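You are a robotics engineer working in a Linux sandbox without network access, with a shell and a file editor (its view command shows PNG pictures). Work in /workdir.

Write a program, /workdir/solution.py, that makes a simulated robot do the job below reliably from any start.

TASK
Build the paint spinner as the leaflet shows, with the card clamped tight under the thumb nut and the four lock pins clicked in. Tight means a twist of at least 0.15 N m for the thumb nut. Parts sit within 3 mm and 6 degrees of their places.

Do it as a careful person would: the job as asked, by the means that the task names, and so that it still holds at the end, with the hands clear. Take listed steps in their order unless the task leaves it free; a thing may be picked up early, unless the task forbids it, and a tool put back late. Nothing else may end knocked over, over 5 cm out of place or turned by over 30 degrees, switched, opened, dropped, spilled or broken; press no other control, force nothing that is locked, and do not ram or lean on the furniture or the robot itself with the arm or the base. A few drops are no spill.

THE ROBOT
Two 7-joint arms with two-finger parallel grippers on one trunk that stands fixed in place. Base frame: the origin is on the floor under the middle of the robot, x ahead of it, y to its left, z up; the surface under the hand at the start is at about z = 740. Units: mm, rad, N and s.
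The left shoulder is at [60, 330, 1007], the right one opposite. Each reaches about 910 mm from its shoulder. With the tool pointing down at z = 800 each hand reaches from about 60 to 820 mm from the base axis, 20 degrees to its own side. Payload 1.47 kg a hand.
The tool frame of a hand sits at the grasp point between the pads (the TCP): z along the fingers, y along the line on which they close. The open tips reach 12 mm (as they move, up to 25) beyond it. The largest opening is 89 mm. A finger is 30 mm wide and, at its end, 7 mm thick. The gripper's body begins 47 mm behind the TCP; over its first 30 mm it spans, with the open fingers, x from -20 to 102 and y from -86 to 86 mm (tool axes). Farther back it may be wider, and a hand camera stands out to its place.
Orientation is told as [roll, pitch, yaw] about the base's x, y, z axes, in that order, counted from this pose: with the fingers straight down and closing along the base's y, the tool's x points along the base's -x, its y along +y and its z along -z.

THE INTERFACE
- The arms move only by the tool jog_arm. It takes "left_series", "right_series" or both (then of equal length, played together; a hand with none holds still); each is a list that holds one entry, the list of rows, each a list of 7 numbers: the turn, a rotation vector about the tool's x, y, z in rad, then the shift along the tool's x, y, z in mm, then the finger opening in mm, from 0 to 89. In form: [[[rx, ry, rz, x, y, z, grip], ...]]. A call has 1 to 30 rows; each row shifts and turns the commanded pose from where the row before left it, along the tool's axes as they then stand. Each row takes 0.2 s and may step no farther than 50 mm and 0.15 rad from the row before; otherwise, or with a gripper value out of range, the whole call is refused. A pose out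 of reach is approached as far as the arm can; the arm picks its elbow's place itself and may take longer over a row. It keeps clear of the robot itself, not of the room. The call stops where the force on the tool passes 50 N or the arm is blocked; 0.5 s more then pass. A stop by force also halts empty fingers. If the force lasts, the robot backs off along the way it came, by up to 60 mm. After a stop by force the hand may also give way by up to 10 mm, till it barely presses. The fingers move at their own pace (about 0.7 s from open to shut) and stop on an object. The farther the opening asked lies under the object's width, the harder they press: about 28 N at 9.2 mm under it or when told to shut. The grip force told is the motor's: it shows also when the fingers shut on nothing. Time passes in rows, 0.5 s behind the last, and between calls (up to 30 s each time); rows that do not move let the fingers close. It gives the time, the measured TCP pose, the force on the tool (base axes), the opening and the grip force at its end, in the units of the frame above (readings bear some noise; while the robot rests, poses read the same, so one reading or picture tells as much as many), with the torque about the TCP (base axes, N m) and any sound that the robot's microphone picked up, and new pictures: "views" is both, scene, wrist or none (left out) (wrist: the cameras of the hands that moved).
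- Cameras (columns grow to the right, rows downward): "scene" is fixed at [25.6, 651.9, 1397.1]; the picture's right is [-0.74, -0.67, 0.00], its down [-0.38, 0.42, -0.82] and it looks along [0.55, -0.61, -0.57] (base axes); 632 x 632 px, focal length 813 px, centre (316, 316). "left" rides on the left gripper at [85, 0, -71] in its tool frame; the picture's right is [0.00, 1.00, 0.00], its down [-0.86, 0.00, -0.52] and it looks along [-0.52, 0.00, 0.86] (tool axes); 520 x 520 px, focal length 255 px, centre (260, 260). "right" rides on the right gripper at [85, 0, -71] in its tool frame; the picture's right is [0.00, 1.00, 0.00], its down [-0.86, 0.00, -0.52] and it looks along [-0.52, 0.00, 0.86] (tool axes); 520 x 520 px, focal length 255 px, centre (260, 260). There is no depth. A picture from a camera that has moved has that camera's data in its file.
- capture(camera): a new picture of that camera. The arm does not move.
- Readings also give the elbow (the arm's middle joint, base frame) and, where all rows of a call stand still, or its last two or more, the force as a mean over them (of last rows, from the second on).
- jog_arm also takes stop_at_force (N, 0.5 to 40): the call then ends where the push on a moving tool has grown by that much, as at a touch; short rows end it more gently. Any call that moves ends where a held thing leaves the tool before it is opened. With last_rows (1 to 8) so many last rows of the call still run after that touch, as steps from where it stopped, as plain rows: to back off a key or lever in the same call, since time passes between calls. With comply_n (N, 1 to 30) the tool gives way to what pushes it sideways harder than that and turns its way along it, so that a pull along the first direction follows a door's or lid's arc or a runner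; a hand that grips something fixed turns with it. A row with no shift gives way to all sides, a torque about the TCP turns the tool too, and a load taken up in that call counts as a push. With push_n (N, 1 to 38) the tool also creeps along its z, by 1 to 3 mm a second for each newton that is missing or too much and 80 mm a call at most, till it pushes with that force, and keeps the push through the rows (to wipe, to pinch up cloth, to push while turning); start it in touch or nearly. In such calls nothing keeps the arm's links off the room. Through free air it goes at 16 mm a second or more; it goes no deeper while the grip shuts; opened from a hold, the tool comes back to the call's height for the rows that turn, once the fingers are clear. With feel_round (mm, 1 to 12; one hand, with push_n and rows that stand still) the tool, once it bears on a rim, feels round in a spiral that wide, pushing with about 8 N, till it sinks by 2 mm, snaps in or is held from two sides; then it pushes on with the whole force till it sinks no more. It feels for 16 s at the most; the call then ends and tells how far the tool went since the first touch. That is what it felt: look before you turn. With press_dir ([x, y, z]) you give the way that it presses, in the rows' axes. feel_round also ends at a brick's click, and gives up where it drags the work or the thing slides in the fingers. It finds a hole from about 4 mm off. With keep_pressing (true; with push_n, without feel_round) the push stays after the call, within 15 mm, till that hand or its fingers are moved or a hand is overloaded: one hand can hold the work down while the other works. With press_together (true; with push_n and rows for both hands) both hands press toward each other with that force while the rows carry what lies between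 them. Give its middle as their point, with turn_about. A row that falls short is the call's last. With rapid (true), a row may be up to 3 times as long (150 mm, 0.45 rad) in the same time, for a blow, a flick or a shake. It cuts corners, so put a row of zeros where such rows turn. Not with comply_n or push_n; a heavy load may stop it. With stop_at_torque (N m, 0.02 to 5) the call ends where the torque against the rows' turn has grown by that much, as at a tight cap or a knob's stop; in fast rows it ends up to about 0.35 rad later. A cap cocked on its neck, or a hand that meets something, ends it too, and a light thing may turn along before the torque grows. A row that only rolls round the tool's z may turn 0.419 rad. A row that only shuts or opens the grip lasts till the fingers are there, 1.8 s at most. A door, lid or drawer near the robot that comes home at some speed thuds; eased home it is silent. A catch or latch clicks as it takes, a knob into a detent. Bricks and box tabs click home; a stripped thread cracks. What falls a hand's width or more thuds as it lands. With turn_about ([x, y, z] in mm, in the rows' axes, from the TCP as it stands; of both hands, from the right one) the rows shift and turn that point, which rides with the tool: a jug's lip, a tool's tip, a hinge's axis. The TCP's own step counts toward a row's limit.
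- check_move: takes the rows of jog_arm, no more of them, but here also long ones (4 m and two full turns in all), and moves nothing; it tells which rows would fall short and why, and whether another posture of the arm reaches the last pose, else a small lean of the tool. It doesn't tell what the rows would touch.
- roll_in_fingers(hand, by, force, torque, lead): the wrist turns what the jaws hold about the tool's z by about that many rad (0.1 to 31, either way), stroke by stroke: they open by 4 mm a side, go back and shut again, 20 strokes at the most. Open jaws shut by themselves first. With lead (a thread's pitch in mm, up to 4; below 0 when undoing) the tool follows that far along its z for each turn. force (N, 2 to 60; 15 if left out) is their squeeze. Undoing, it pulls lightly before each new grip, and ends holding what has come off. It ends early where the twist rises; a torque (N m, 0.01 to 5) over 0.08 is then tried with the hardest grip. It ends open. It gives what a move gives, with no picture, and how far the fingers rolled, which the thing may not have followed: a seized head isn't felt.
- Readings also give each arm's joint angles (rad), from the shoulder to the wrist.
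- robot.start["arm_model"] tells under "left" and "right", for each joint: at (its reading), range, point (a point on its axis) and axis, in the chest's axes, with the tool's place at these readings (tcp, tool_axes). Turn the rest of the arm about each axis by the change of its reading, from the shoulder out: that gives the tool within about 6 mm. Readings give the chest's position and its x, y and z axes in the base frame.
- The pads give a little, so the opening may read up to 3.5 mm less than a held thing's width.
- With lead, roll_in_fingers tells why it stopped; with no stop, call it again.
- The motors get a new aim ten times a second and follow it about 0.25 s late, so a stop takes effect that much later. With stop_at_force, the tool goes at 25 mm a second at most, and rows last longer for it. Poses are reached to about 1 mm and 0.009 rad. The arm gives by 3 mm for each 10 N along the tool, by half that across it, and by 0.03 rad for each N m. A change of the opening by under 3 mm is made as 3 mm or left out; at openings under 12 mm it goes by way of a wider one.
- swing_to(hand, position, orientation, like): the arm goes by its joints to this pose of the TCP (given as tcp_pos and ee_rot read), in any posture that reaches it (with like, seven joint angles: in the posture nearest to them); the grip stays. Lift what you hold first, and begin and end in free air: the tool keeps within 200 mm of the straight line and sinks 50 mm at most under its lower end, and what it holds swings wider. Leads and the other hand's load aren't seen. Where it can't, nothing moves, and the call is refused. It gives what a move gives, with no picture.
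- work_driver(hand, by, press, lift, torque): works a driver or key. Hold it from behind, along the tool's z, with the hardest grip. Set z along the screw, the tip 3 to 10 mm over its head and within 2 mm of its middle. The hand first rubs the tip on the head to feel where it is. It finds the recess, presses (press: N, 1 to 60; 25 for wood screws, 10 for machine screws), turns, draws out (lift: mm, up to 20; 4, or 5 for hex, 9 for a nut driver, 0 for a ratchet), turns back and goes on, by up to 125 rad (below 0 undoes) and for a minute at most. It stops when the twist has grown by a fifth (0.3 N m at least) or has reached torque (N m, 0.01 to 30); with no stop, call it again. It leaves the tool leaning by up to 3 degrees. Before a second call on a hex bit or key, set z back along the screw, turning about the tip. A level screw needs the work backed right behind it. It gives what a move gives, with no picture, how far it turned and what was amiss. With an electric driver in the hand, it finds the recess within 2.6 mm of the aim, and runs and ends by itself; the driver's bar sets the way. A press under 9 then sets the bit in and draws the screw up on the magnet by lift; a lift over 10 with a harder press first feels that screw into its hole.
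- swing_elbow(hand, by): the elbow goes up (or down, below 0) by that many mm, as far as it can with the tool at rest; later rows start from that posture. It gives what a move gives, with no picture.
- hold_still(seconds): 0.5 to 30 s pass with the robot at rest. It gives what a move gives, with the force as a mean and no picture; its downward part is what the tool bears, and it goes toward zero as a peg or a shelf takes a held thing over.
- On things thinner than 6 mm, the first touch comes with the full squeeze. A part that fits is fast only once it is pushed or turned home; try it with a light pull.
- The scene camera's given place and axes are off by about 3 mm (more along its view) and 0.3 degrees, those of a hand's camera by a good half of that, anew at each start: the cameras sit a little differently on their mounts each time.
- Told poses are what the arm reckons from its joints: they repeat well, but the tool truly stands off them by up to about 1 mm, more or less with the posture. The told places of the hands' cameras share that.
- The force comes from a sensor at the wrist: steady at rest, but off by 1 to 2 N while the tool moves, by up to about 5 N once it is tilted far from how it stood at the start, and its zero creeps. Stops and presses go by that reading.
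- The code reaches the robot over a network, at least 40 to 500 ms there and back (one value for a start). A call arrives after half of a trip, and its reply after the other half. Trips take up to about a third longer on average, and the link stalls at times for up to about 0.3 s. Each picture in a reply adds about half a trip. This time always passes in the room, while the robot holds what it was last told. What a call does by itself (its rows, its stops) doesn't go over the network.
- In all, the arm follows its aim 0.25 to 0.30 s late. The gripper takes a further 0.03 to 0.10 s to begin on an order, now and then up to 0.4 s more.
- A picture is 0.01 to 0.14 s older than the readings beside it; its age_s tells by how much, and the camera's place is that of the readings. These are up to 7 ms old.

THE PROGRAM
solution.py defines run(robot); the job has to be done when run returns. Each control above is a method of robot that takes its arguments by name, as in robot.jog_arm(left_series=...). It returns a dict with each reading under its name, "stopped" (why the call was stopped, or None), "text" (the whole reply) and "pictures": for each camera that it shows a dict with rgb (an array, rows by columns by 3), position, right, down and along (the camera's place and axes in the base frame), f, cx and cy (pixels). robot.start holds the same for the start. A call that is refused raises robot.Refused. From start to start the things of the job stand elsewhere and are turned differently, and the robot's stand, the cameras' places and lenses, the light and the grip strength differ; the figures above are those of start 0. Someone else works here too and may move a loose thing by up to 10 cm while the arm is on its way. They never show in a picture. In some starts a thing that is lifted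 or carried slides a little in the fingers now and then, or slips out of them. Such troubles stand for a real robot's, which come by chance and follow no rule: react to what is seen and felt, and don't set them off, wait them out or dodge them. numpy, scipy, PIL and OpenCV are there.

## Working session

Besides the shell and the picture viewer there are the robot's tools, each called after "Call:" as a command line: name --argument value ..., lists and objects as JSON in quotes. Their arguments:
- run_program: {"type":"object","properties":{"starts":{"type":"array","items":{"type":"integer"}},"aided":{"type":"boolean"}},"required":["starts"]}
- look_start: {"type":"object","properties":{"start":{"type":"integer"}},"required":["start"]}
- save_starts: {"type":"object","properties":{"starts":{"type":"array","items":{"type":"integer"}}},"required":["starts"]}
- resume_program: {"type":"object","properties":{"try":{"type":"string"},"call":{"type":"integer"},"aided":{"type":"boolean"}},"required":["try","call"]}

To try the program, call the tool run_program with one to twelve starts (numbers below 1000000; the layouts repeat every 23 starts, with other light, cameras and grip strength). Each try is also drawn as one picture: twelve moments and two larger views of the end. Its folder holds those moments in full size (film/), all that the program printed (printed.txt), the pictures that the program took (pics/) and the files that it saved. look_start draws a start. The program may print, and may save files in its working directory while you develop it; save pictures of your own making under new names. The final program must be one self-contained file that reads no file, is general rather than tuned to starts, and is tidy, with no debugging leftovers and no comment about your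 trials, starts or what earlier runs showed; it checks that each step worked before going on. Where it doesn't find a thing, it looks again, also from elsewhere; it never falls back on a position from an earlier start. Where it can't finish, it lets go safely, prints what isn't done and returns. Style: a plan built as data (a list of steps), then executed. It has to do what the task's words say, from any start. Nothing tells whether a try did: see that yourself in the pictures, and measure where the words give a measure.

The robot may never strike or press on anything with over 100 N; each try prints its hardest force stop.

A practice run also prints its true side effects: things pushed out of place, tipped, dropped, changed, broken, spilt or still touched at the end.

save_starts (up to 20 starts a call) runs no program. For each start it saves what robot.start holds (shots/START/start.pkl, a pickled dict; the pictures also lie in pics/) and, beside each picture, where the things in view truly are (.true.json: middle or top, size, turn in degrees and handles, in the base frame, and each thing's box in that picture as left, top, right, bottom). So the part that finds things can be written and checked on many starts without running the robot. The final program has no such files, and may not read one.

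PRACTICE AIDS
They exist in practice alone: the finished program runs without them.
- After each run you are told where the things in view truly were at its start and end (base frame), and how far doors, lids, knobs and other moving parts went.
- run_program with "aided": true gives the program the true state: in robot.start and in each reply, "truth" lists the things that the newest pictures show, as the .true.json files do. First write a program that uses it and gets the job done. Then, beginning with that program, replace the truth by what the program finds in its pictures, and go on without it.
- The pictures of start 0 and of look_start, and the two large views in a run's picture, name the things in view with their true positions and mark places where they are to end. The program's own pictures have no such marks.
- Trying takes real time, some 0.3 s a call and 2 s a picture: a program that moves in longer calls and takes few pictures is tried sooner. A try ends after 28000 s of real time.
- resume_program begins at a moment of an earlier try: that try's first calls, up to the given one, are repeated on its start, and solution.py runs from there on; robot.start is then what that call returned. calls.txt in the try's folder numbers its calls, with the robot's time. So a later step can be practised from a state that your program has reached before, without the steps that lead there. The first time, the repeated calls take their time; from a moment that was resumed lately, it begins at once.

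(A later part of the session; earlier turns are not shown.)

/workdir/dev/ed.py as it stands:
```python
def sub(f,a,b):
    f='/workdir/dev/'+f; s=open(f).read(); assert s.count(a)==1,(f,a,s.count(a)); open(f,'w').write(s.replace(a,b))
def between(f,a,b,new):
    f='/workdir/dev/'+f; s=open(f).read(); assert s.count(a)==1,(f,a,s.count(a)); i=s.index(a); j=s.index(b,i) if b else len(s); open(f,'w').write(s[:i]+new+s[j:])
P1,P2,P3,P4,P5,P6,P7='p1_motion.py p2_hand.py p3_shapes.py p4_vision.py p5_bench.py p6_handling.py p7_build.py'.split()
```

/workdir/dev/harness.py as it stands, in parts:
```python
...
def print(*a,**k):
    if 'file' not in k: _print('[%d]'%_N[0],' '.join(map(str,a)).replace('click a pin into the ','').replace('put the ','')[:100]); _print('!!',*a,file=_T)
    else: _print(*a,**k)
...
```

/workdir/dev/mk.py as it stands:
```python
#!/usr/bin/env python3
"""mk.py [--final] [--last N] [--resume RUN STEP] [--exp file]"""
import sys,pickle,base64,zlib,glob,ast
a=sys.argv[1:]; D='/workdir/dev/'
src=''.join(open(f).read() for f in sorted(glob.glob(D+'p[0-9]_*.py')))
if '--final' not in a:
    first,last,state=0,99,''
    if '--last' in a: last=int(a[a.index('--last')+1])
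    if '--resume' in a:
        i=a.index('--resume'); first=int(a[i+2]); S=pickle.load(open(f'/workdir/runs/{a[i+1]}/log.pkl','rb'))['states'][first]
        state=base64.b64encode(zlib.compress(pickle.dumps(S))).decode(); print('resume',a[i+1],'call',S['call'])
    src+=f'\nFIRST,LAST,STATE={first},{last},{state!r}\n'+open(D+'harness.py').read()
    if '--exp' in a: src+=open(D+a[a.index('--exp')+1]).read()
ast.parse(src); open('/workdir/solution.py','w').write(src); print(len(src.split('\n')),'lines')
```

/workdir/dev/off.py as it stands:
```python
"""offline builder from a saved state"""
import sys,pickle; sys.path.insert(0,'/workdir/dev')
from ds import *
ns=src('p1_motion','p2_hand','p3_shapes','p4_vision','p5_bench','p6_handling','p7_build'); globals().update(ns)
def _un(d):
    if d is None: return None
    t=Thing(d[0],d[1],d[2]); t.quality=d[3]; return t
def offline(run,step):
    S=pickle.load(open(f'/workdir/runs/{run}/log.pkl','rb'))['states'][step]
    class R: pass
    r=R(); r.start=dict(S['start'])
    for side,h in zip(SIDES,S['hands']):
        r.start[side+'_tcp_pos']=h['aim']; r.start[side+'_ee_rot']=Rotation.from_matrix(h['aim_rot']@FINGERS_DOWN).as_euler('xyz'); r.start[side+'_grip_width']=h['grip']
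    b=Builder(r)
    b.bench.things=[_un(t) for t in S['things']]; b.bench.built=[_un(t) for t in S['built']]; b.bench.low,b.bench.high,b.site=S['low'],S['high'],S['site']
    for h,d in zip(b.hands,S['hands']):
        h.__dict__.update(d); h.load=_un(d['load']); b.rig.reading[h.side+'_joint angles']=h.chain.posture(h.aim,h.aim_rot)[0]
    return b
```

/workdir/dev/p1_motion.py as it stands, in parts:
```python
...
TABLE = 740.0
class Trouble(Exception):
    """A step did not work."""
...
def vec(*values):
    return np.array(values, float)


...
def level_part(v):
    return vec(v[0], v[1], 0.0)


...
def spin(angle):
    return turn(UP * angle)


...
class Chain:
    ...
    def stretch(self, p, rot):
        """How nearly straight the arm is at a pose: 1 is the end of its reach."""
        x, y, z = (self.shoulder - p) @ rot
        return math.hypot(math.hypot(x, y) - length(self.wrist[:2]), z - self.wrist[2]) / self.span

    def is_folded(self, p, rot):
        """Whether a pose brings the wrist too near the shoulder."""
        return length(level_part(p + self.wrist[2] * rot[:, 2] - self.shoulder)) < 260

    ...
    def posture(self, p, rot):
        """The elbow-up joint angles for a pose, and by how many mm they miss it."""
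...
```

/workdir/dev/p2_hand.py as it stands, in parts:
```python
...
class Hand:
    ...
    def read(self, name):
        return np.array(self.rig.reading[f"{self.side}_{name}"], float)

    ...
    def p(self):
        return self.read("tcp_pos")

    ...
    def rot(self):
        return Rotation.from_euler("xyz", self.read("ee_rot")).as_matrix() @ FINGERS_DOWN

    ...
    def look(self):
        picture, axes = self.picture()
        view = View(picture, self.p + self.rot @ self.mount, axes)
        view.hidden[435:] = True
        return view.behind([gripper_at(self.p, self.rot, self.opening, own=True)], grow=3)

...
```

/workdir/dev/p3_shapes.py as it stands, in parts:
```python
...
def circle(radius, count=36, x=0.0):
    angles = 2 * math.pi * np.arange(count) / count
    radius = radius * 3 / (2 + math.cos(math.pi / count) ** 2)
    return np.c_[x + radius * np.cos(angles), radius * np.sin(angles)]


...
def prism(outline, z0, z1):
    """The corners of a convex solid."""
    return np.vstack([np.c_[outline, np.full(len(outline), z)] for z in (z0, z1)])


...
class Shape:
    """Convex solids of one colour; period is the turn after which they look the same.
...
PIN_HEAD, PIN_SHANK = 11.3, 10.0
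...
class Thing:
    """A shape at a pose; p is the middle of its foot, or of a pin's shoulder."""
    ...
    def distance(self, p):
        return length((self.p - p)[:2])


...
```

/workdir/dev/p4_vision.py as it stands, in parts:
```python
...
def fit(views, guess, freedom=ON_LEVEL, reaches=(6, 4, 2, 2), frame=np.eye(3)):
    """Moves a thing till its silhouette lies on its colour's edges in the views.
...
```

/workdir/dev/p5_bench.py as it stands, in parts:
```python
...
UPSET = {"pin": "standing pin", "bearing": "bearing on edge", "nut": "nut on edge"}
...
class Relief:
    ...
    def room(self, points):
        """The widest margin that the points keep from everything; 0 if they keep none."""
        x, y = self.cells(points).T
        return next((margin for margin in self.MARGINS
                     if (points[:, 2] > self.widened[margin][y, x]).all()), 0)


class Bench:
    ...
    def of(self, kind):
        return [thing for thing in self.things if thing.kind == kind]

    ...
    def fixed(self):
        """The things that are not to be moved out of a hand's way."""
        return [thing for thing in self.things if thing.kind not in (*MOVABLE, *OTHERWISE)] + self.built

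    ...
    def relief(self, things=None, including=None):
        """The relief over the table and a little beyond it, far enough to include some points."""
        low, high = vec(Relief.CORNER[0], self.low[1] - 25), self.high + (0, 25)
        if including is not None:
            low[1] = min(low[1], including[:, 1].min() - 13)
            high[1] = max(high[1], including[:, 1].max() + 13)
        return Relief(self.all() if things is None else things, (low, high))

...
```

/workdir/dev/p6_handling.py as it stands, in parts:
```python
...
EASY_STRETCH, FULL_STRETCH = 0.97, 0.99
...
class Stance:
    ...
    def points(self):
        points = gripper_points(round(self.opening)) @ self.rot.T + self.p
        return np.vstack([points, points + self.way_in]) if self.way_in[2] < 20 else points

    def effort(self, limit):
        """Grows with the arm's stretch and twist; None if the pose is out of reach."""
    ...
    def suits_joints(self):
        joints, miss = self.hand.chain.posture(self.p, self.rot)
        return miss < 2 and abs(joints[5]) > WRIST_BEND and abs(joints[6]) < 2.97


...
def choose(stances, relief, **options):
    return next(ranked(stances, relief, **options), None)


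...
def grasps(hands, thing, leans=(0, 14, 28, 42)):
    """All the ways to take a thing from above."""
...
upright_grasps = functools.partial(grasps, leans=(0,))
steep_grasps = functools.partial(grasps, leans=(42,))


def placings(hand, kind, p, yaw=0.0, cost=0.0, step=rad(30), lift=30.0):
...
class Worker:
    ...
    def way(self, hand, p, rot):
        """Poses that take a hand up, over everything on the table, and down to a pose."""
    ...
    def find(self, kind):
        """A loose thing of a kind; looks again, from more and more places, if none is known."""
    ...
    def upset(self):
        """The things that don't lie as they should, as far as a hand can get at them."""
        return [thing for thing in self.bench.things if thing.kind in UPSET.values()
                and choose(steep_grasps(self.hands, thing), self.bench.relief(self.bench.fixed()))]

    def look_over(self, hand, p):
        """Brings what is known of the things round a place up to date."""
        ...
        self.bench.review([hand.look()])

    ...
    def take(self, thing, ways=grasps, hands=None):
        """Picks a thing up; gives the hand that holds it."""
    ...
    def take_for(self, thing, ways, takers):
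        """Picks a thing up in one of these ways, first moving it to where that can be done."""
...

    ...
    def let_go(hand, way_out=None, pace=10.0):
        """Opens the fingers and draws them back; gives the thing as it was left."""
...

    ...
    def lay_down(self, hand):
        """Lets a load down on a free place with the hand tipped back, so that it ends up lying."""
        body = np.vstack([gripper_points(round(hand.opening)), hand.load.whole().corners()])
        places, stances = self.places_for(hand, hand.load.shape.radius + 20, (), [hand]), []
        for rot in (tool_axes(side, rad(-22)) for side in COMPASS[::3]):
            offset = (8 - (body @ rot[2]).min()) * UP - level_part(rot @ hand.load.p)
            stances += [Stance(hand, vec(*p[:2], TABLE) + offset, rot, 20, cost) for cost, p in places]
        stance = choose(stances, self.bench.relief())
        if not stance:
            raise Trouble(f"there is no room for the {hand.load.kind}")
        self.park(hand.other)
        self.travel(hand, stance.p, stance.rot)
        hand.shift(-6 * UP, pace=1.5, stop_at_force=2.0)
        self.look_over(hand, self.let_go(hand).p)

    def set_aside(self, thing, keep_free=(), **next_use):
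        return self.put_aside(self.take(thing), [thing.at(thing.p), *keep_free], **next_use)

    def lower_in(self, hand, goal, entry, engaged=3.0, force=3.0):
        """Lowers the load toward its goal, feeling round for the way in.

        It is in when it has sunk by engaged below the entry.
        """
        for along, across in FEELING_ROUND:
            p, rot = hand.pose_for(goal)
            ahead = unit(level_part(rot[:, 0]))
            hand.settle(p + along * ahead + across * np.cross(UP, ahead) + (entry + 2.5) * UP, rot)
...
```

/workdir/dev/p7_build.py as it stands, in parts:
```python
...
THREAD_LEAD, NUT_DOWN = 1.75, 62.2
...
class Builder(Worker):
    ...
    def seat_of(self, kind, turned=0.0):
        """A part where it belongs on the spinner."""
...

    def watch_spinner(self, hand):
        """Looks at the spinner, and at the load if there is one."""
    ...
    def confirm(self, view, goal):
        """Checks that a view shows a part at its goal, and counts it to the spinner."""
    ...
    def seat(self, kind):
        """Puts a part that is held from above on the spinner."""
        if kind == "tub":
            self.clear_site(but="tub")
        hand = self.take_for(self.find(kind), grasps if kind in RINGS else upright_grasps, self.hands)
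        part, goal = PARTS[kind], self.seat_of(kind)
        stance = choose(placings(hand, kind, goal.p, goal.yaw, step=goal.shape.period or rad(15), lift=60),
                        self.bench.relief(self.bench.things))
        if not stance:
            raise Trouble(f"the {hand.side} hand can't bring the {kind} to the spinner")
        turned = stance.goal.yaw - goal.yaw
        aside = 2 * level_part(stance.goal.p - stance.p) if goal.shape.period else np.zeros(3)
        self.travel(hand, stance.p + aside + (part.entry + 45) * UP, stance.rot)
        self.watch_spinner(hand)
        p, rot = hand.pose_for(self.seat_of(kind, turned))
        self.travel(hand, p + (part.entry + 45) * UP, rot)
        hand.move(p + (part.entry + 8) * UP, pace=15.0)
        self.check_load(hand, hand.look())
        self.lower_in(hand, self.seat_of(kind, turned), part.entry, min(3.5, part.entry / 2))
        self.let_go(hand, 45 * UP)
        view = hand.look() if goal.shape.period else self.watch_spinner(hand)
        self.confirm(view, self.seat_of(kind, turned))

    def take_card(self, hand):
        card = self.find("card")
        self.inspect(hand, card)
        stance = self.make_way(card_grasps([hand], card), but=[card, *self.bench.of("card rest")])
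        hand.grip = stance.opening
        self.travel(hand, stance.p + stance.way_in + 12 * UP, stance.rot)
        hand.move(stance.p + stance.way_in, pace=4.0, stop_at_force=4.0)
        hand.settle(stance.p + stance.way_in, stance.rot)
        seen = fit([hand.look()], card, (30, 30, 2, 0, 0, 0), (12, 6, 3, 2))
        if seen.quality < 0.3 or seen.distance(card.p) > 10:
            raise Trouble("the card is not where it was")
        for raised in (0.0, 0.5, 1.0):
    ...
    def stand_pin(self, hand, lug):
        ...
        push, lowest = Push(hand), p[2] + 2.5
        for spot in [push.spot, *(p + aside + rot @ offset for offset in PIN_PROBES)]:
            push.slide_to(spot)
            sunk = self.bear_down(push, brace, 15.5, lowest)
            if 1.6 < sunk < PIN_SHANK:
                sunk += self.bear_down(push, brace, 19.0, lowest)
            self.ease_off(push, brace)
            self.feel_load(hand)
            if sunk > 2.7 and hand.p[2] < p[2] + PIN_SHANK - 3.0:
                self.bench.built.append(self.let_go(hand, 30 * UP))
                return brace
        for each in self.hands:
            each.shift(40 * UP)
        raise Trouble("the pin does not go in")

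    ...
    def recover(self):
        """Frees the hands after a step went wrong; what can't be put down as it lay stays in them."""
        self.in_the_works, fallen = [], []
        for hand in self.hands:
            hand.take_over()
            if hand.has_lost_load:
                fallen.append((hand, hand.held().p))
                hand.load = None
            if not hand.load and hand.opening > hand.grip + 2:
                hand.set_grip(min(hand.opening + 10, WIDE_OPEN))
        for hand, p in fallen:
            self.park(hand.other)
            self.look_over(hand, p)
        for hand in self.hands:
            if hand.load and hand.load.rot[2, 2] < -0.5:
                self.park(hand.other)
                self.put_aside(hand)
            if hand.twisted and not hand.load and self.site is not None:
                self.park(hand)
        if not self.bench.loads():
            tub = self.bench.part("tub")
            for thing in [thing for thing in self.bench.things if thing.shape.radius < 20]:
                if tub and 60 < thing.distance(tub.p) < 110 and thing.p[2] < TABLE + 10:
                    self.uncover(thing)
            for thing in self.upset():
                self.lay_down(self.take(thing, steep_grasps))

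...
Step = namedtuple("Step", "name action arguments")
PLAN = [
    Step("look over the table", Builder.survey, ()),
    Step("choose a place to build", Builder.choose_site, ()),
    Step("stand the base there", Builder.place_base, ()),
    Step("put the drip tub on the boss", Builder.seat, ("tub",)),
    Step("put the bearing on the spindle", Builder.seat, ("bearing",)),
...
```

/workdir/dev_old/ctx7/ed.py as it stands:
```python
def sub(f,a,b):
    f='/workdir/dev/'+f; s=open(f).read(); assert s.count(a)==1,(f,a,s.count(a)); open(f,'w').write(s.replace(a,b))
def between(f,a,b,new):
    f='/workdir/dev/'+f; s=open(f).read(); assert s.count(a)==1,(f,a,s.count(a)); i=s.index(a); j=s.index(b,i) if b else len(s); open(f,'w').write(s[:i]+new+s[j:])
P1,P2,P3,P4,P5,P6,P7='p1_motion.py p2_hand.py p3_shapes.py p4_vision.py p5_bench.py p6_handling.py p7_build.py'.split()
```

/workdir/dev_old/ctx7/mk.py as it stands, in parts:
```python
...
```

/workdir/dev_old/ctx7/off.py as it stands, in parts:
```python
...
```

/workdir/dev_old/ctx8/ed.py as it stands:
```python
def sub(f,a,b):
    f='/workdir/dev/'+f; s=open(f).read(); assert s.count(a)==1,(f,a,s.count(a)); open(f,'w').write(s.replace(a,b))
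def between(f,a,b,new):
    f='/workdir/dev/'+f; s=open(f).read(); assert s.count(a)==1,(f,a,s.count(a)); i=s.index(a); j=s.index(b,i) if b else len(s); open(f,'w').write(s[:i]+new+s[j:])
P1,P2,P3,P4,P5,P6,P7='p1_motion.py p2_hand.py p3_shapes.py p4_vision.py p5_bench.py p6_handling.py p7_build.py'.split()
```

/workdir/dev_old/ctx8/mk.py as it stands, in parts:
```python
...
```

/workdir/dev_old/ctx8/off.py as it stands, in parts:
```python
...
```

```bash
cd /workdir/dev; cat > _e.py <<'EOF'
from ed import *
sub(P7,'''            if sunk > 2.7 and hand.p[2] < p[2] + PIN_SHANK - 3.0:
''','''            if p[2] + PIN_SHANK - hand.p[2] > (3.0 if sunk > 2.7 else 4.0):
''')
sub(P7,'''        view = hand.look() if goal.shape.period else self.watch_spinner(hand)
        self.confirm(view, self.seat_of(kind, turned))
''','''        view = hand.look() if goal.shape.period else self.watch_spinner(hand)
        if kind == "nut":
            self.check_thread(view)
        self.confirm(view, self.seat_of(kind, turned))

    def check_thread(self, view):
        """Turns the nut over if it has slid right down the stud: it only takes one way up."""
        down = Thing("nut", vec(*self.seat_of("nut").p[:2], TABLE + NUT_DOWN))
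        nut = fit([view], down, reaches=(8, 5, 3, 2, 2))
        if nut.quality > 0.35 and nut.distance(down.p) < 2.5:
            self.bench.things.append(nut)
            self.turn_over(nut)
            raise Trouble("the nut's thread did not take")
''')
sub(P6,'''        """Lets a load down on a free place with the hand tipped back, so that it ends up lying."""
''','''        """Lets a load down on a free place with the hand tipped back; gives the hand's stance."""
''')
sub(P6,'''        self.look_over(hand, self.let_go(hand).p)

''','''        self.look_over(hand, self.let_go(hand).p)
        return stance

    def turn_over(self, disc):
        """Turns a disc upside down: onto its edge, and from there on the same way."""
        def onward_grasps(hands, thing):
            return [stance for stance in steep_grasps(hands, thing) if stance.rot[:, 0] @ onward > 0]

        onward = level_part(self.lay_down(self.take_for(disc, slanting_grasps, self.hands)).rot[:, 0])
        for thing in self.bench.of(UPSET[disc.kind]):
            self.lay_down(self.take(thing, onward_grasps))

''')
sub(P6,'''steep_grasps = functools.partial(grasps, leans=(42,))
''','''steep_grasps = functools.partial(grasps, leans=(42,))
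slanting_grasps = functools.partial(grasps, leans=(56,))
''')
EOF
python3 _e.py; cat > x_flip.py <<'EOF'

def _flip(b):
    b.turn_over(b.find("nut"))
    print('after flip',[(t['name'],t['centre'],t['tilt']) for t in b.rig.reading.get('truth') or [] if 'nut' in t['name']],[t.kind for t in b.bench.things if 'nut' in t.kind])
_choose=PLAN[1].action
def _both(b):
    if b.site is None: _choose(b)
    b.keep_free=[Thing("site", b.site, shape=Shape("dark", [prism(circle(135), 0, 90)]))]
    _flip(b)
PLAN[1]=Step('site and flip',_both,())
EOF
cd ..; python3 dev/mk.py --last 7 --exp x_flip.py; cat > dev/_t.py <<'EOF'
import sys,pickle,glob; sys.path.insert(0,'/workdir/dev')
from off import *
import re
for f in sorted(glob.glob('/workdir/runs/053_start*/trace.txt')):
    L=open(f).read().split('\n')
    for l in L:
        if 'fit confirm nut' in l: print(f[-18:-10],l.strip()[12:130])
EOF
timeout 50 python3 dev/_t.py; sed -n '/^class View/,/def pixels/p' dev/p4_vision.py
```

```text
2482 lines
_start86 nut p[ 503.79 -208.25  813.18] moved [-0.19 -0.27  0.18] turned 0.2 tilt 0.2 q0.63 err [-0.2  0.8  0.4] tilt0
_start86 nut p[ 503.7 -208.2  813. ] moved [-0.09  0.05  0.  ] turned 0.0 tilt 0.0 q0.62 err [-0.3  0.8  0.2] tilt0
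_start87 nut p[646.29   0.6  814.29] moved [0.18 0.02 1.29] turned 0.1 tilt 0.1 q0.92 err [ 1.3 -0.4  1.5] tilt0
_start87 nut p[645.62   0.18 813.  ] moved [-0.67 -0.42  0.  ] turned 0.0 tilt 0.0 q0.82 err [ 0.6 -0.8  0.2] tilt0
_start88 nut p[550.54 -79.48 814.12] moved [0.05 0.06 1.12] turned 0.4 tilt 0.4 q0.77 err [-0.4 -0.5  1.4] tilt0
_start88 nut p[550.02 -79.94 813.  ] moved [-0.53 -0.46  0.  ] turned 0.0 tilt 0.0 q0.79 err [-1.  -0.9  0.2] tilt0
_start89 nut p[645.34  -0.85 813.04] moved [ 0.42 -0.67  0.04] turned 0.6 tilt 0.6 q0.91 err [ 0.3 -0.8  0.3] tilt0
_start89 nut p[645.3   -0.78 813.  ] moved [-0.04  0.08  0.  ] turned 0.0 tilt 0.0 q0.89 err [ 0.3 -0.8  0.2] tilt0
_start90 nut p[551.38   1.14 813.64] moved [ 0.63 -0.32  0.64] turned 0.1 tilt 0.1 q0.93 err [0.4 0.2 0.9] tilt0
_start90 nut p[551.08   1.34 813.  ] moved [-0.3   0.21  0.  ] turned 0.0 tilt 0.0 q0.94 err [0.1 0.3 0.2] tilt0
_start91 nut p[595.71   1.1  813.98] moved [0.81 0.18 0.98] turned 0.5 tilt 0.5 q0.92 err [0.7 0.  1.2] tilt0
_start91 nut p[595.22   0.74 813.  ] moved [-0.49 -0.35  0.  ] turned 0.0 tilt 0.0 q0.89 err [ 0.2 -0.3  0.2] tilt0
_start92 nut p[600.92  80.38 814.2 ] moved [0.36 0.21 1.2 ] turned 0.1 tilt 0.1 q0.91 err [0.9 0.4 1.4] tilt0
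_start92 nut p[600.25  80.01 813.  ] moved [-0.67 -0.37  0.  ] turned 0.0 tilt 0.0 q0.89 err [0.2 0.  0.2] tilt0
_start93 nut p[589.82 -50.51 814.02] moved [ 0.14 -0.26  1.02] turned 0.0 tilt 0.0 q0.95 err [ 0.8 -0.5  1.3] tilt0
_start93 nut p[589.33 -50.81 813.  ] moved [-0.48 -0.29  0.  ] turned 0.0 tilt 0.0 q0.91 err [ 0.3 -0.8  0.2] tilt0
_start94 nut p[594.58   0.45 813.74] moved [0.37 0.34 0.74] turned 0.5 tilt 0.5 q0.92 err [0.6 0.4 1. ] tilt0
_start94 nut p[594.18   0.19 813.  ] moved [-0.4  -0.26  0.  ] turned 0.0 tilt 0.0 q0.89 err [0.2 0.2 0.2] tilt0
_start95 nut p[565.32  51.61 814.33] moved [0.43 0.01 1.33] turned 0.5 tilt 0.5 q0.94 err [0.3 0.6 1.6] tilt0
_start95 nut p[564.58  51.12 813.  ] moved [-0.73 -0.48  0.  ] turned 0.0 tilt 0.0 q0.88 err [-0.4  0.1  0.2] tilt0
_start96 nut p[639.95   0.57 813.38] moved [0.05 0.05 0.38] turned 0.2 tilt 0.2 q0.91 err [-0.1 -0.4  0.6] tilt0
_start96 nut p[639.78   0.45 813.  ] moved [-0.17 -0.12  0.  ] turned 0.0 tilt 0.0 q0.90 err [-0.2 -0.6  0.2] tilt0
_start97 nut p[549.92   0.94 812.57] moved [-0.33 -0.36 -0.43] turned 0.4 tilt 0.4 q0.94 err [-0.1 -0.1 -0.2] tilt0
_start97 nut p[550.14   1.   813.  ] moved [0.23 0.06 0.  ] turned 0.0 tilt 0.0 q0.94 err [ 0.1 -0.   0.2] tilt0
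class View:
    """One picture with its camera's place; hidden marks what grippers cover."""

    def __init__(self, picture, eye, axes):
        self.rgb = np.asarray(picture["rgb"], np.float32)
        self.f, self.centre = picture["f"], vec(picture["cx"], picture["cy"]) - 0.5
        self.eye, self.axes = eye, axes
        self.masks = colour_masks(self.rgb)
        self.hidden = np.zeros(self.rgb.shape[:2], bool)

    def pixels(self, points):
```

Call:
run_program --starts '[106,105,99]' --aided true

```text
start 106: the program ran to its end; ended at 641 s after 365 calls; force stops 0; side effects: none; picture: runs/058_start106/film.png
truly, at the start (base frame, mm): spinner base middle [710.0, 106.0, 768.0], turned -177.0 degrees; drip tub middle [837.0, 282.0, 755.0], turned 116.0 degrees; thrust bearing middle [497.0, 260.0, 745.0], turned 105.0 degrees; spinner platter middle [512.0, 195.0, 758.0], turned -37.0 degrees; spin card middle [514.0, -203.0, 759.0], turned -80.0 degrees; splash collar middle [737.0, -74.0, 759.0], turned -40.0 degrees; thumb nut middle [701.0, -299.0, 747.0], turned -68.0 degrees; lock pin middle [546.0, -110.0, 747.0], turned 157.0 degrees; lock pin middle [469.0, -90.0, 747.0], turned -110.0 degrees; lock pin middle [484.0, 22.0, 747.0], turned 101.0 degrees; lock pin middle [617.0, -254.0, 747.0], turned -155.0 degrees; card rest middle [514.0, -203.0, 749.0], turned -80.0 degrees; pin holder middle [555.0, 0.0, 748.0], turned -90.0 degrees; platter rest middle [555.0, 175.0, 749.0], turned -90.0 degrees
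truly, at the end (base frame, mm): spinner base middle [640.0, 0.0, 768.0], turned 180.0 degrees; drip tub middle [640.0, 0.0, 777.0], turned 1.0 degrees; spinner platter middle [640.0, 1.0, 801.0], turned -51.0 degrees; spin card middle [639.0, 1.0, 802.0], turned -66.0 degrees; splash collar middle [580.0, -456.0, 759.0], turned 0.0 degrees; thumb nut middle [640.0, 1.0, 820.0], turned -30.0 degrees; lock pin middle [546.0, -110.0, 747.0], turned 157.0 degrees; lock pin middle [469.0, -90.0, 747.0], turned -110.0 degrees; lock pin middle [484.0, 22.0, 747.0], turned 101.0 degrees; lock pin middle [617.0, -254.0, 747.0], turned -155.0 degrees; pin holder middle [555.0, 0.0, 748.0], turned -90.0 degrees; platter rest middle [555.0, 175.0, 749.0], turned -90.0 degrees; card rest middle [513.0, -205.0, 749.0], turned -81.0 degrees; spinner leaflet middle [994.0, -64.0, 873.0], turned -92.0 degrees
[83] after flip [] ['nut']
[134] drip tub on the boss: the left hand was stopped: stopped in row 5 (left hand): the held thing left t
[342] thumb nut on the stud: the nut's thread did not take
[364] The paint spinner is built.
calls 364 time 639.8

start 105: the program ran to its end; ended at 454 s after 305 calls; force stops 0; side effects: none; picture: runs/058_start105/film.png
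truly, at the start (base frame, mm): spinner base middle [682.0, 9.0, 768.0], turned -127.0 degrees; drip tub middle [735.0, 220.0, 755.0], turned 108.0 degrees; thrust bearing middle [475.0, 144.0, 745.0], turned -3.0 degrees; spinner platter middle [561.0, 380.0, 757.0], turned 61.0 degrees; spin card middle [555.0, -175.0, 759.0], turned -90.0 degrees; splash collar middle [717.0, -211.0, 759.0], turned 159.0 degrees; thumb nut middle [494.0, -310.0, 747.0], turned 110.0 degrees; lock pin middle [465.0, -137.0, 747.0], turned -52.0 degrees; lock pin middle [468.0, -11.0, 747.0], turned -41.0 degrees; lock pin middle [563.0, -303.0, 747.0], turned -158.0 degrees; lock pin middle [489.0, 32.0, 747.0], turned -42.0 degrees; card rest middle [555.0, -175.0, 749.0], turned -90.0 degrees; pin holder middle [555.0, 0.0, 748.0], turned -90.0 degrees; platter rest middle [555.0, 175.0, 749.0], turned -90.0 degrees
truly, at the end (base frame, mm): spinner base middle [641.0, 0.0, 768.0], turned -89.0 degrees; drip tub middle [640.0, 0.0, 777.0], turned 91.0 degrees; spinner platter middle [640.0, -1.0, 801.0], turned 32.0 degrees; spin card middle [640.0, -1.0, 802.0], turned -75.0 degrees; splash collar middle [717.0, -211.0, 759.0], turned 159.0 degrees; thumb nut middle [640.0, -1.0, 820.0], turned 36.0 degrees; lock pin middle [465.0, -137.0, 747.0], turned -52.0 degrees; lock pin middle [468.0, -11.0, 747.0], turned -41.0 degrees; lock pin middle [563.0, -303.0, 747.0], turned -158.0 degrees; lock pin middle [489.0, 32.0, 747.0], turned -42.0 degrees; pin holder middle [555.0, 0.0, 748.0], turned -90.0 degrees; card rest middle [553.0, -177.0, 749.0], turned -91.0 degrees; platter rest middle [555.0, 175.0, 749.0], turned -90.0 degrees; spinner leaflet middle [982.0, 77.0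, 873.0], turned -81.0 degrees
[72] after flip [('thumb nut', [573.0, -433.0, 748.0], 180)] ['nut']
[282] thumb nut on the stud: the nut's thread did not take
[305] The paint spinner is built.
calls 305 time 454.1

start 99: the program ran to its end; ended at 646 s after 452 calls; force stops 0; side effects: none; picture: runs/058_start99/film.png
truly, at the start (base frame, mm): spinner base middle [602.0, 65.0, 768.0], turned -91.0 degrees; drip tub middle [653.0, 231.0, 755.0], turned -14.0 degrees; thrust bearing middle [705.0, 466.0, 745.0], turned -11.0 degrees; spinner platter middle [487.0, 481.0, 757.0], turned -53.0 degrees; spin card middle [457.0, -68.0, 759.0], turned -88.0 degrees; splash collar middle [612.0, -118.0, 759.0], turned -84.0 degrees; thumb nut middle [376.0, -63.0, 747.0], turned 11.0 degrees; lock pin middle [520.0, 173.0, 747.0], turned 25.0 degrees; lock pin middle [425.0, -268.0, 747.0], turned -21.0 degrees; lock pin middle [484.0, -220.0, 747.0], turned -46.0 degrees; lock pin middle [720.0, -18.0, 747.0], turned -54.0 degrees; pin holder middle [455.0, 100.0, 748.0], turned -90.0 degrees; platter rest middle [455.0, 275.0, 749.0], turned -90.0 degrees; card rest middle [457.0, -68.0, 749.0], turned -88.0 degrees
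truly, at the end (base frame, mm): spinner base middle [602.0, 65.0, 768.0], turned -91.0 degrees; drip tub middle [653.0, 231.0, 755.0], turned -14.0 degrees; thrust bearing middle [705.0, 466.0, 745.0], turned -11.0 degrees; spinner platter middle [487.0, 481.0, 757.0], turned -53.0 degrees; spin card middle [457.0, -68.0, 759.0], turned -88.0 degrees; splash collar middle [612.0, -118.0, 759.0], turned -84.0 degrees; thumb nut middle [462.0, -362.0, 756.0], turned -91.0 degrees; lock pin middle [520.0, 173.0, 747.0], turned 25.0 degrees; lock pin middle [425.0, -268.0, 747.0], turned -21.0 degrees; lock pin middle [484.0, -220.0, 747.0], turned -46.0 degrees; lock pin middle [720.0, -18.0, 747.0], turned -54.0 degrees; pin holder middle [455.0, 100.0, 748.0], turned -90.0 degrees; card rest middle [457.0, -68.0, 749.0], turned -88.0 degrees; platter rest middle [455.0, 275.0, 749.0], turned -90.0 degrees
[53] site and flip: no hand can get at it
[109] site and flip: the nut is not to be seen
[165] site and flip: the nut is not to be seen
[221] site and flip: the nut is not to be seen
[276] site and flip: the nut is not to be seen
[332] site and flip: the nut is not to be seen
[387] site and flip: the nut is not to be seen
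[445] site and flip: the nut is not to be seen
[452] Not done: site and flip; stand the base there; drip tub on the boss; bearing on the spindle; platter
calls 452 time 645.8
```

```bash
cd /workdir; sed -n '/STEP 1 /,/not to be seen/p' runs/058_start99/trace.txt | sed 's/ T\[[^]]*\]//' | cut -c1-200 | head -50; cat > dev/_t.py <<'EOF'
import sys; sys.path.insert(0,'/workdir/dev')
from off import *
b=offline('058_start99',2)
print([(t.kind,t.p.round(),round(math.degrees(t.yaw))) for t in b.bench.things], b.bench.low,b.bench.high)
for t in b.bench.of('nut on edge'):
    rel=b.bench.relief(b.bench.fixed())
    for s in steep_grasps(b.hands,t):
        print(s.hand.side,s.p.round(),s.rot[:,2].round(2),s.effort(FULL_STRETCH),s.hand.chain.stretch(s.p,s.rot),s.hand.chain.is_folded(s.p+s.way_in,s.rot),rel.room(s.points()),s.suits_joints(),s.hand.chain.posture(s.p,s.rot))
EOF
timeout 50 python3 dev/_t.py
```

```text
== STEP 1 site and flip (call 26)
   27 40s r park>travel>follow p[ 470.  -259.1 1020.2] w88.8 F[ 0.2 -0.4 -0.1] q[ 1.  -0.5 -0.7  2.3 -0.5  1.1  0.5] 
   28 41s r park>travel>follow p[ 469.9 -259.1 1019.7] w88.8 F[ 0.3 -0.2 -0.1] q[ 0.6 -0.4 -0.4  2.3 -0.2  1.   0.4] right hand out of reach, approached as far as the arm can: row 1
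   29 43s r park>travel>follow p[ 500.2 -420.4  958.7] w88.8 F[ 0.1  0.1 -0.1] q[ 0.5 -0.1 -0.7  2.1 -0.   1.1 -0.2] 
   30 46s l choose_site>travel>follow p[435.2  60.4 890.3] w88.8 F[-0.1 -0.3 -0.1] q[ 0.3  0.1  0.3  2.2 -0.   0.9  0.6] 
  look #4 call 32 left q[ 0.33  0.07  0.3   2.19 -0.02  0.89  0.64]
   33 52s l park>travel>follow p[499.  420.5 960.6] w88.8 F[-0.1 -0.4 -0.3] q[-0.1 -0.1 -0.1  2.1 -0.   1.1 -0.2] 
   34 54s r travel>swing_over>follow p[ 499.9 -420.1  959. ] w43.1 F[ 0.3 -0.2  0. ] q[ 0.5 -0.1 -0.7  2.1 -0.   1.1 -0.2] 
   35 57s r travel>swing_over>swing p[318.5 -62.5 950.5] w43.1 F[-0.5 -1.1  0.9] q[ 1.2 -0.5  0.   2.8 -1.3  0.9  2.1] 
   36 60s r approach>travel>follow p[319.1 -63.  799.6] w43.1 F[-0.8 -1.1  0.9] q[ 1.1  0.1  0.1  2.7 -1.7  0.9  2.7] 
  look #5 call 38 right q[ 1.09  0.07  0.11  2.75 -1.71  0.9   2.74]
     fit measure nut p[375.26 -62.85 740.  ] moved [-0.27 -0.13  0.  ] turned 0.0 tilt 0.0 q0.93 err [-0.7  0.1  0.2] tilt0
     fit measure nut p[375.26 -62.85 740.  ] moved [-0.27 -0.13  0.  ] turned 0.0 tilt 0.0 q0.93 err [-0.7  0.1  0.2] tilt0
   39 64s r turn_over>take_for>take p[366.3 -63.4 768.4] w43.1 F[-0.7 -0.9  0.7] q[ 1.   0.2  0.   2.6 -1.9  0.9  2.8] 
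   40 65s r take_for>take>settle p[365.2 -62.7 769.6] w43.1 F[-0.7 -0.9  0.9] q[ 1.   0.2  0.   2.6 -1.9  0.9  2.8] 
   41 66s r take_for>take>set_grip p[365.2 -62.8 769.5] w31.6 F[-0.8 -0.8  0.9] q[ 1.   0.2  0.   2.6 -1.9  0.9  2.8] 
  look #6 call 43 right q[ 1.    0.24  0.04  2.64 -1.91  0.88  2.84]
     fit note_load nut p[375.71 -62.68 740.67] moved [0.45 0.12 0.67] turned 0.0 tilt 0.0 q0.83 err [-0.3  0.3 -0.1] tilt0
   44 69s r take_for>take>shift p[365.5 -63.1 791.2] w31.6 F[-0.5 -0.9  0.9] q[ 1.   0.2  0.   2.7 -1.9  0.9  2.8] 
   45 72s r travel>swing_over>follow p[365.6 -62.7 949.5] w31.6 F[-0.5 -1.   0.6] q[ 1.  -0.4 -0.   2.7 -1.4  0.8  2.1] 
   46 75s r travel>swing_over>swing p[ 477.7 -376.   950. ] w31.6 F[-0.5  0.7 -0.5] q[-0.1  0.2 -0.   1.9 -0.   1.5 -0.1] 
   47 78s r lay_down>travel>follow p[ 477.9 -375.6  779. ] w31.6 F[-0.2  0.8 -0.1] q[-0.1  0.4 -0.   2.  -0.   1.1 -0.1] 
   48 79s r turn_over>lay_down>shift p[ 478.2 -376.   773.1] w31.6 F[-0.6  0.5 -0.4] q[-0.1  0.4 -0.   2.  -0.   1.1 -0.1] 
   49 81s r lay_down>let_go>set_grip p[ 478.1 -376.   773. ] w41.7 F[-0.6  0.7 -0.1] q[-0.1  0.4 -0.   2.  -0.   1.1 -0.1] 
   50 82s r lay_down>let_go>shift p[ 492.4 -375.4  810. ] w41.7 F[-0.7  0.8 -0.3] q[-0.1  0.4 -0.   2.  -0.   1.2 -0.1] 
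   51 85s r look_over>travel>follow p[ 432.5 -376.4  950. ] w41.7 F[ 0.3 -0.6 -0.3] q[-0.1 -0.5 -0.1  2.7  0.   0.6 -0.2] 
  look #7 call 53 right q[-0.09 -0.54 -0.05  2.71  0.04  0.64 -0.18]
!! site and flip: no hand can get at it
   54 89s r park>travel>follow p[ 499.8 -420.   959.6] w41.7 F[-0.2 -0.1 -0.5] q[-0.1 -0.1 -0.1  2.1 -0.   1.1 -0.2] 
   55 91s l overlook>travel>follow p[ 469.4  259.8 1019. ] w88.8 F[-0.2 -0.2  0.3] q[ 0.1 -0.4  0.1  2.3 -0.   1.   0.2] 
  look #8 call 57 left q[ 0.08 -0.37  0.09  2.32 -0.01  0.98  0.18]
   58 95s l overlook>travel>follow p[ 659.6  219.6 1019.6] w88.8 F[ 0.1 -0.5 -0.1] q[ 0.1  0.1  0.1  1.9 -0.2  0.6  0.3] 
  look #9 call 60 left q[ 0.07  0.12  0.14  1.92 -0.2   0.62  0.34]
   61 100s l park>travel>follow p[499.4 420.1 959.7] w88.8 F[ 0.   0.1 -0.2] q[-0.1 -0.1 -0.1  2.1 -0.   1.1 -0.2] 
   62 102s r overlook>travel>follow p[ 469.9 -260.  1020.1] w41.7 F[0.  0.1 0. ] q[ 0.  -0.4  0.1  2.3  0.   1.   0.2] 
  look #10 call 64 right q[ 0.02 -0.37  0.14  2.31  0.02  0.99  0.16]
   65 106s r overlook>travel>follow p[ 660.1 -220.  1020.6] w41.7 F[-0.4 -0.8  0. ] q[ 0.   0.1  0.2  1.9 -0.2  0.6  0.3] 
  look #11 call 67 right q[ 0.02  0.13  0.2   1.92 -0.2   0.62  0.34]
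   68 111s r park>travel>follow p[ 499.7 -420.3  960.4] w41.7 F[-0.1  0.3 -0.3] q[-0.2 -0.1 -0.   2.1  0.   1.1 -0.2] 
   69 113s l overlook>travel>follow p[440.1 379.6 929.7] w88.8 F[0. 0. 0.] q[-0.1 -0.4 -0.   2.6  0.   0.8 -0.2] 
  look #12 call 71 left q[-0.12 -0.37 -0.02  2.57  0.02  0.77 -0.15]
   72 117s l overlook>travel>follow p[620.2 380.  930. ] w88.8 F[-0.2 -0.2 -0.1] q[-0.1  0.1 -0.   2.1  0.1  0.5 -0.1] 
  look #13 call 74 left q[-0.09  0.13 -0.01  2.11  0.06  0.55 -0.14]
   75 120s l overlook>travel>follow p[646.3 320.9 937.1] w88.8 F[-0.4  0.   0.2] q[ 0.   0.2  0.   2.1 -0.   0.4  0. ] 
   76 122s l overlook>travel>follow p[673.2 261.4 944.2] w88.8 F[-0.3 -0.3  0.1] q[ 0.1  0.2  0.   2.  -0.2  0.4  0.3] 
   77 123s l overlook>travel>follow p[699.5 200.2 950.9] w88.8 F[-0.3 -0.9 -0.4] q[ 0.3  0.3 -0.1  2.  -0.3  0.3  0.5] 
   78 125s l overlook>travel>follow p[700.3 200.4 950.8] w88.8 F[-0.2 -0.2 -0.1] q[ 0.3  0.3 -0.1  1.9 -0.3  0.3  0.5] 
  look #14 call 80 left q[ 0.27  0.31 -0.07  1.95 -0.35  0.3   0.51]
   81 127s l overlook>travel>follow p[700.3 200.5 951. ] w88.8 F[-0.2 -0.1  0. ] q[ 0.3  0.3 -0.1  2.  -0.3  0.3  0.5] 
   82 128s l overlook>travel>follow p[676.7 181.5 947.8] w88.8 F[ 0.  -0.4 -0.2] q[ 0.3  0.3 -0.   2.  -0.3  0.4  0.5] 
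[('leaflet', array([866., 186., 740.]), -1), ('tub', array([653., 232., 740.]), -14), ('collar', array([ 612., -118.,  740.]), 6), ('base', array([601.,  64., 740.]), 0), ('card', array([456., -67., 758.]), 0), ('card rest', array([456., -67., 740.]), 0), ('platter', array([487., 481., 740.]), 0), ('pin holder', array([454., 100., 740.]), -90), ('platter rest', array([454., 275., 740.]), 0), ('pin', array([520., 173., 747.]), 25), ('pin', array([719., -18., 747.]), -55), ('pin', array([ 425., -269.,  747.]), -21), ('pin', array([ 484., -220.,  747.]), -44), ('bearing', array([704., 465., 740.]), 0), ('nut on edge', array([ 461., -362.,  740.]), -1)] [ 330. -545.] [950. 615.]
left [ 456. -362.  774.] [ 0.67 -0.02 -0.74] None 1.008238098503329 False 16 False (array([ 1.24,  1.42, -0.12,  0.51, -0.66,  1.03,  1.51]), 6.643032907989389)
left [ 467. -362.  774.] [-0.67  0.02 -0.74] None 1.2847946016932652 False 16 False (array([ 0.84,  1.58,  0.27,  0.1 ,  0.19,  1.88, -2.19]), 182.59884788147917)
right [ 456. -362.  774.] [ 0.67 -0.02 -0.74] None 0.31096321895483314 True 16 True (array([-0.14,  0.39,  0.  ,  2.93, -0.09, -0.91, -0.03]), 0.00030396521224124135)
right [ 467. -362.  774.] [-0.67  0.02 -0.74] 20.271118549082757 0.796994229939684 False 16 False (array([-0.06,  0.68, -0.  ,  1.7 , -0.03,  1.5 ,  3.12]), 5.6577041430884e-06)
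```

```bash
cd /workdir; sed -n '/^def slide_onto/,/^def is_gone/p' dev/p4_vision.py | head -90; sed -n '/^class Thing/,$p' dev/p3_shapes.py
```

```text
def slide_onto(view, guess, reach):
    """The level shift and the yaw at which the silhouette covers most of its colour."""
    own, table = view.masks[guess.shape.colour], view.masks["table"]
    votes = np.where(view.hidden, -0.1, 1.25 * own - 0.75 * table - 0.25).astype(np.float32)
    votes = np.pad(votes, 2 * reach, constant_values=-0.1)
    wide = copy.copy(view)
    wide.centre, wide.hidden = view.centre + reach, np.pad(view.hidden, reach)
    period = guess.shape.period
    best, most = guess, -np.inf
    for yaw in np.arange(0, period, rad(20 if guess.shape.radius < 20 else 10)) if period else [0]:
        thing = guess.at(guess.p, guess.rot @ spin(wrap(yaw, period or 1.0)))
        mask = wide.draw([thing]).astype(np.uint8)
        x, y, w, h = cv2.boundingRect(mask)
        if w == 0:
            continue
        scores = cv2.matchTemplate(votes[y:y + h + 2 * reach, x:x + w + 2 * reach],
                                   mask[y:y + h, x:x + w].astype(np.float32), cv2.TM_CCORR)
        _, score, _, where = cv2.minMaxLoc(scores)
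        if score > most:
            middle = thing.p + UP * thing.shape.middle
            there = view.on_level(view.pixels(middle) + where - reach, middle[2])
            best, most = thing.at(thing.p + there - middle), score
    return best


def shown(view, thing):
    """Which part of the thing's silhouette has its colour; none if the table shows through it."""
    mask = cv2.erode(view.draw([thing]).astype(np.uint8), np.ones((2, 2), np.uint8)) > 0
    seen = mask & ~view.hidden
    if (seen & view.masks["table"]).sum() >= 0.3 * seen.sum():
        return 0.0
    pixels = view.pixels(thing.corners())
    framed = np.mean(((pixels > 0) & (pixels < len(mask))).all(axis=1))
    return framed * (seen & view.masks[thing.shape.colour]).sum() / mask.sum()


def level_or_leaning(view, guess, level):
    """The level fit of a large thing that has fallen, or a clearly better one in which it leans."""
    height = guess.shape.middle
    pixel = view.pixels(guess.p + height * guess.rot[:, 2])
    guesses = [guess]
    for raised, way in itertools.product((22, 55), np.arange(5) * rad(72)):
        rot = turn(rad(20) * heading(way))
        foot = view.on_level(pixel, TABLE + raised + height) - height * rot[:, 2]
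        guesses.append(slide_onto(view, Thing(guess.kind, foot, rot), 20))
    leaning = max((fit([view], each, ANY_POSE, (12, 8, 5, 3, 2, 2)) for each in guesses),
                  key=lambda found: found.quality * shown(view, found))
    clear = leaning.quality > max(0.55, level.quality + 0.08) and shown(view, leaning) > 0.3
    return leaning if clear and leaning.p[2] > TABLE + 2.5 else level


def is_gone(view, thing):
class Thing:
    """A shape at a pose; p is the middle of its foot, or of a pin's shoulder."""

    def __init__(self, kind, p, rot=None, shape=None):
        self.kind, self.shape = kind, shape or SHAPES[kind]
        self.p = np.array(p, float)
        self.rot = np.eye(3) if rot is None else rot
        self.quality = 0.0

    @property
    def yaw(self):
        return azimuth_of(self.rot[:, 0])

    @property
    def tilt(self):
        return math.acos(min(1.0, self.rot[2, 2]))

    def at(self, p, rot=None):
        return Thing(self.kind, p, self.rot if rot is None else rot, self.shape)

    def whole(self):
        return Thing(self.kind, self.p, self.rot, self.shape.whole)

    def corners(self):
        return self.shape.corners @ self.rot.T + self.p

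    def distance(self, p):
        return length((self.p - p)[:2])


def gripper_at(p, rot, opening, own=False):
    """A gripper as a thing that hides others; its own camera sees only the fingers."""
    boxes = gripper_boxes(opening)[:10 if own else None]
    return Thing("gripper", p, rot, Shape("dark", [box(*ranges) for ranges in boxes]))
```

```bash
cd /workdir/dev; cat > _e.py <<'EOF'
from ed import *
between(P6,'    def turn_over(self, disc):','    def set_aside(','''    def turn_over(self, disc):
        """Turns a disc upside down: onto its edge, and from there on the same way."""
        onward = self.lay_down(self.take_for(disc, slanting_grasps, self.hands)).rot[:, 0]
        for thing in self.bench.of(UPSET[disc.kind]):
            thing.rot = spin(thing.yaw + math.pi * (thing.rot[:, 0] @ onward < 0))
            self.lay_down(self.take_for(thing, onward_grasps, self.hands))

''')
sub(P6,'''slanting_grasps = functools.partial(grasps, leans=(56,))
''','''slanting_grasps = functools.partial(grasps, leans=(56,))


def onward_grasps(hands, disc):
    """The steep grasps from which a disc on its edge is laid down toward its x axis."""
    return [stance for stance in steep_grasps(hands, disc) if stance.rot[:, 0] @ disc.rot[:, 0] > 0]
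''')
sub(P6,'''                and choose(steep_grasps(self.hands, thing), self.bench.relief(self.bench.fixed()))]''',
'''                and choose(grasps(self.hands, thing), self.bench.relief(self.bench.fixed()))]''')
sub(P7,'self.lay_down(self.take(thing, steep_grasps))','self.lay_down(self.take_for(thing, steep_grasps, self.hands))')
EOF
python3 _e.py; sed -i "s/b.rig.reading.get('truth') or \[\] if 'nut' in t\['name'\]/_TRUTH.get('nut',[])/" x_flip.py; cd ..; python3 dev/mk.py --last 1 --exp x_flip.py
```

```text
2485 lines
```

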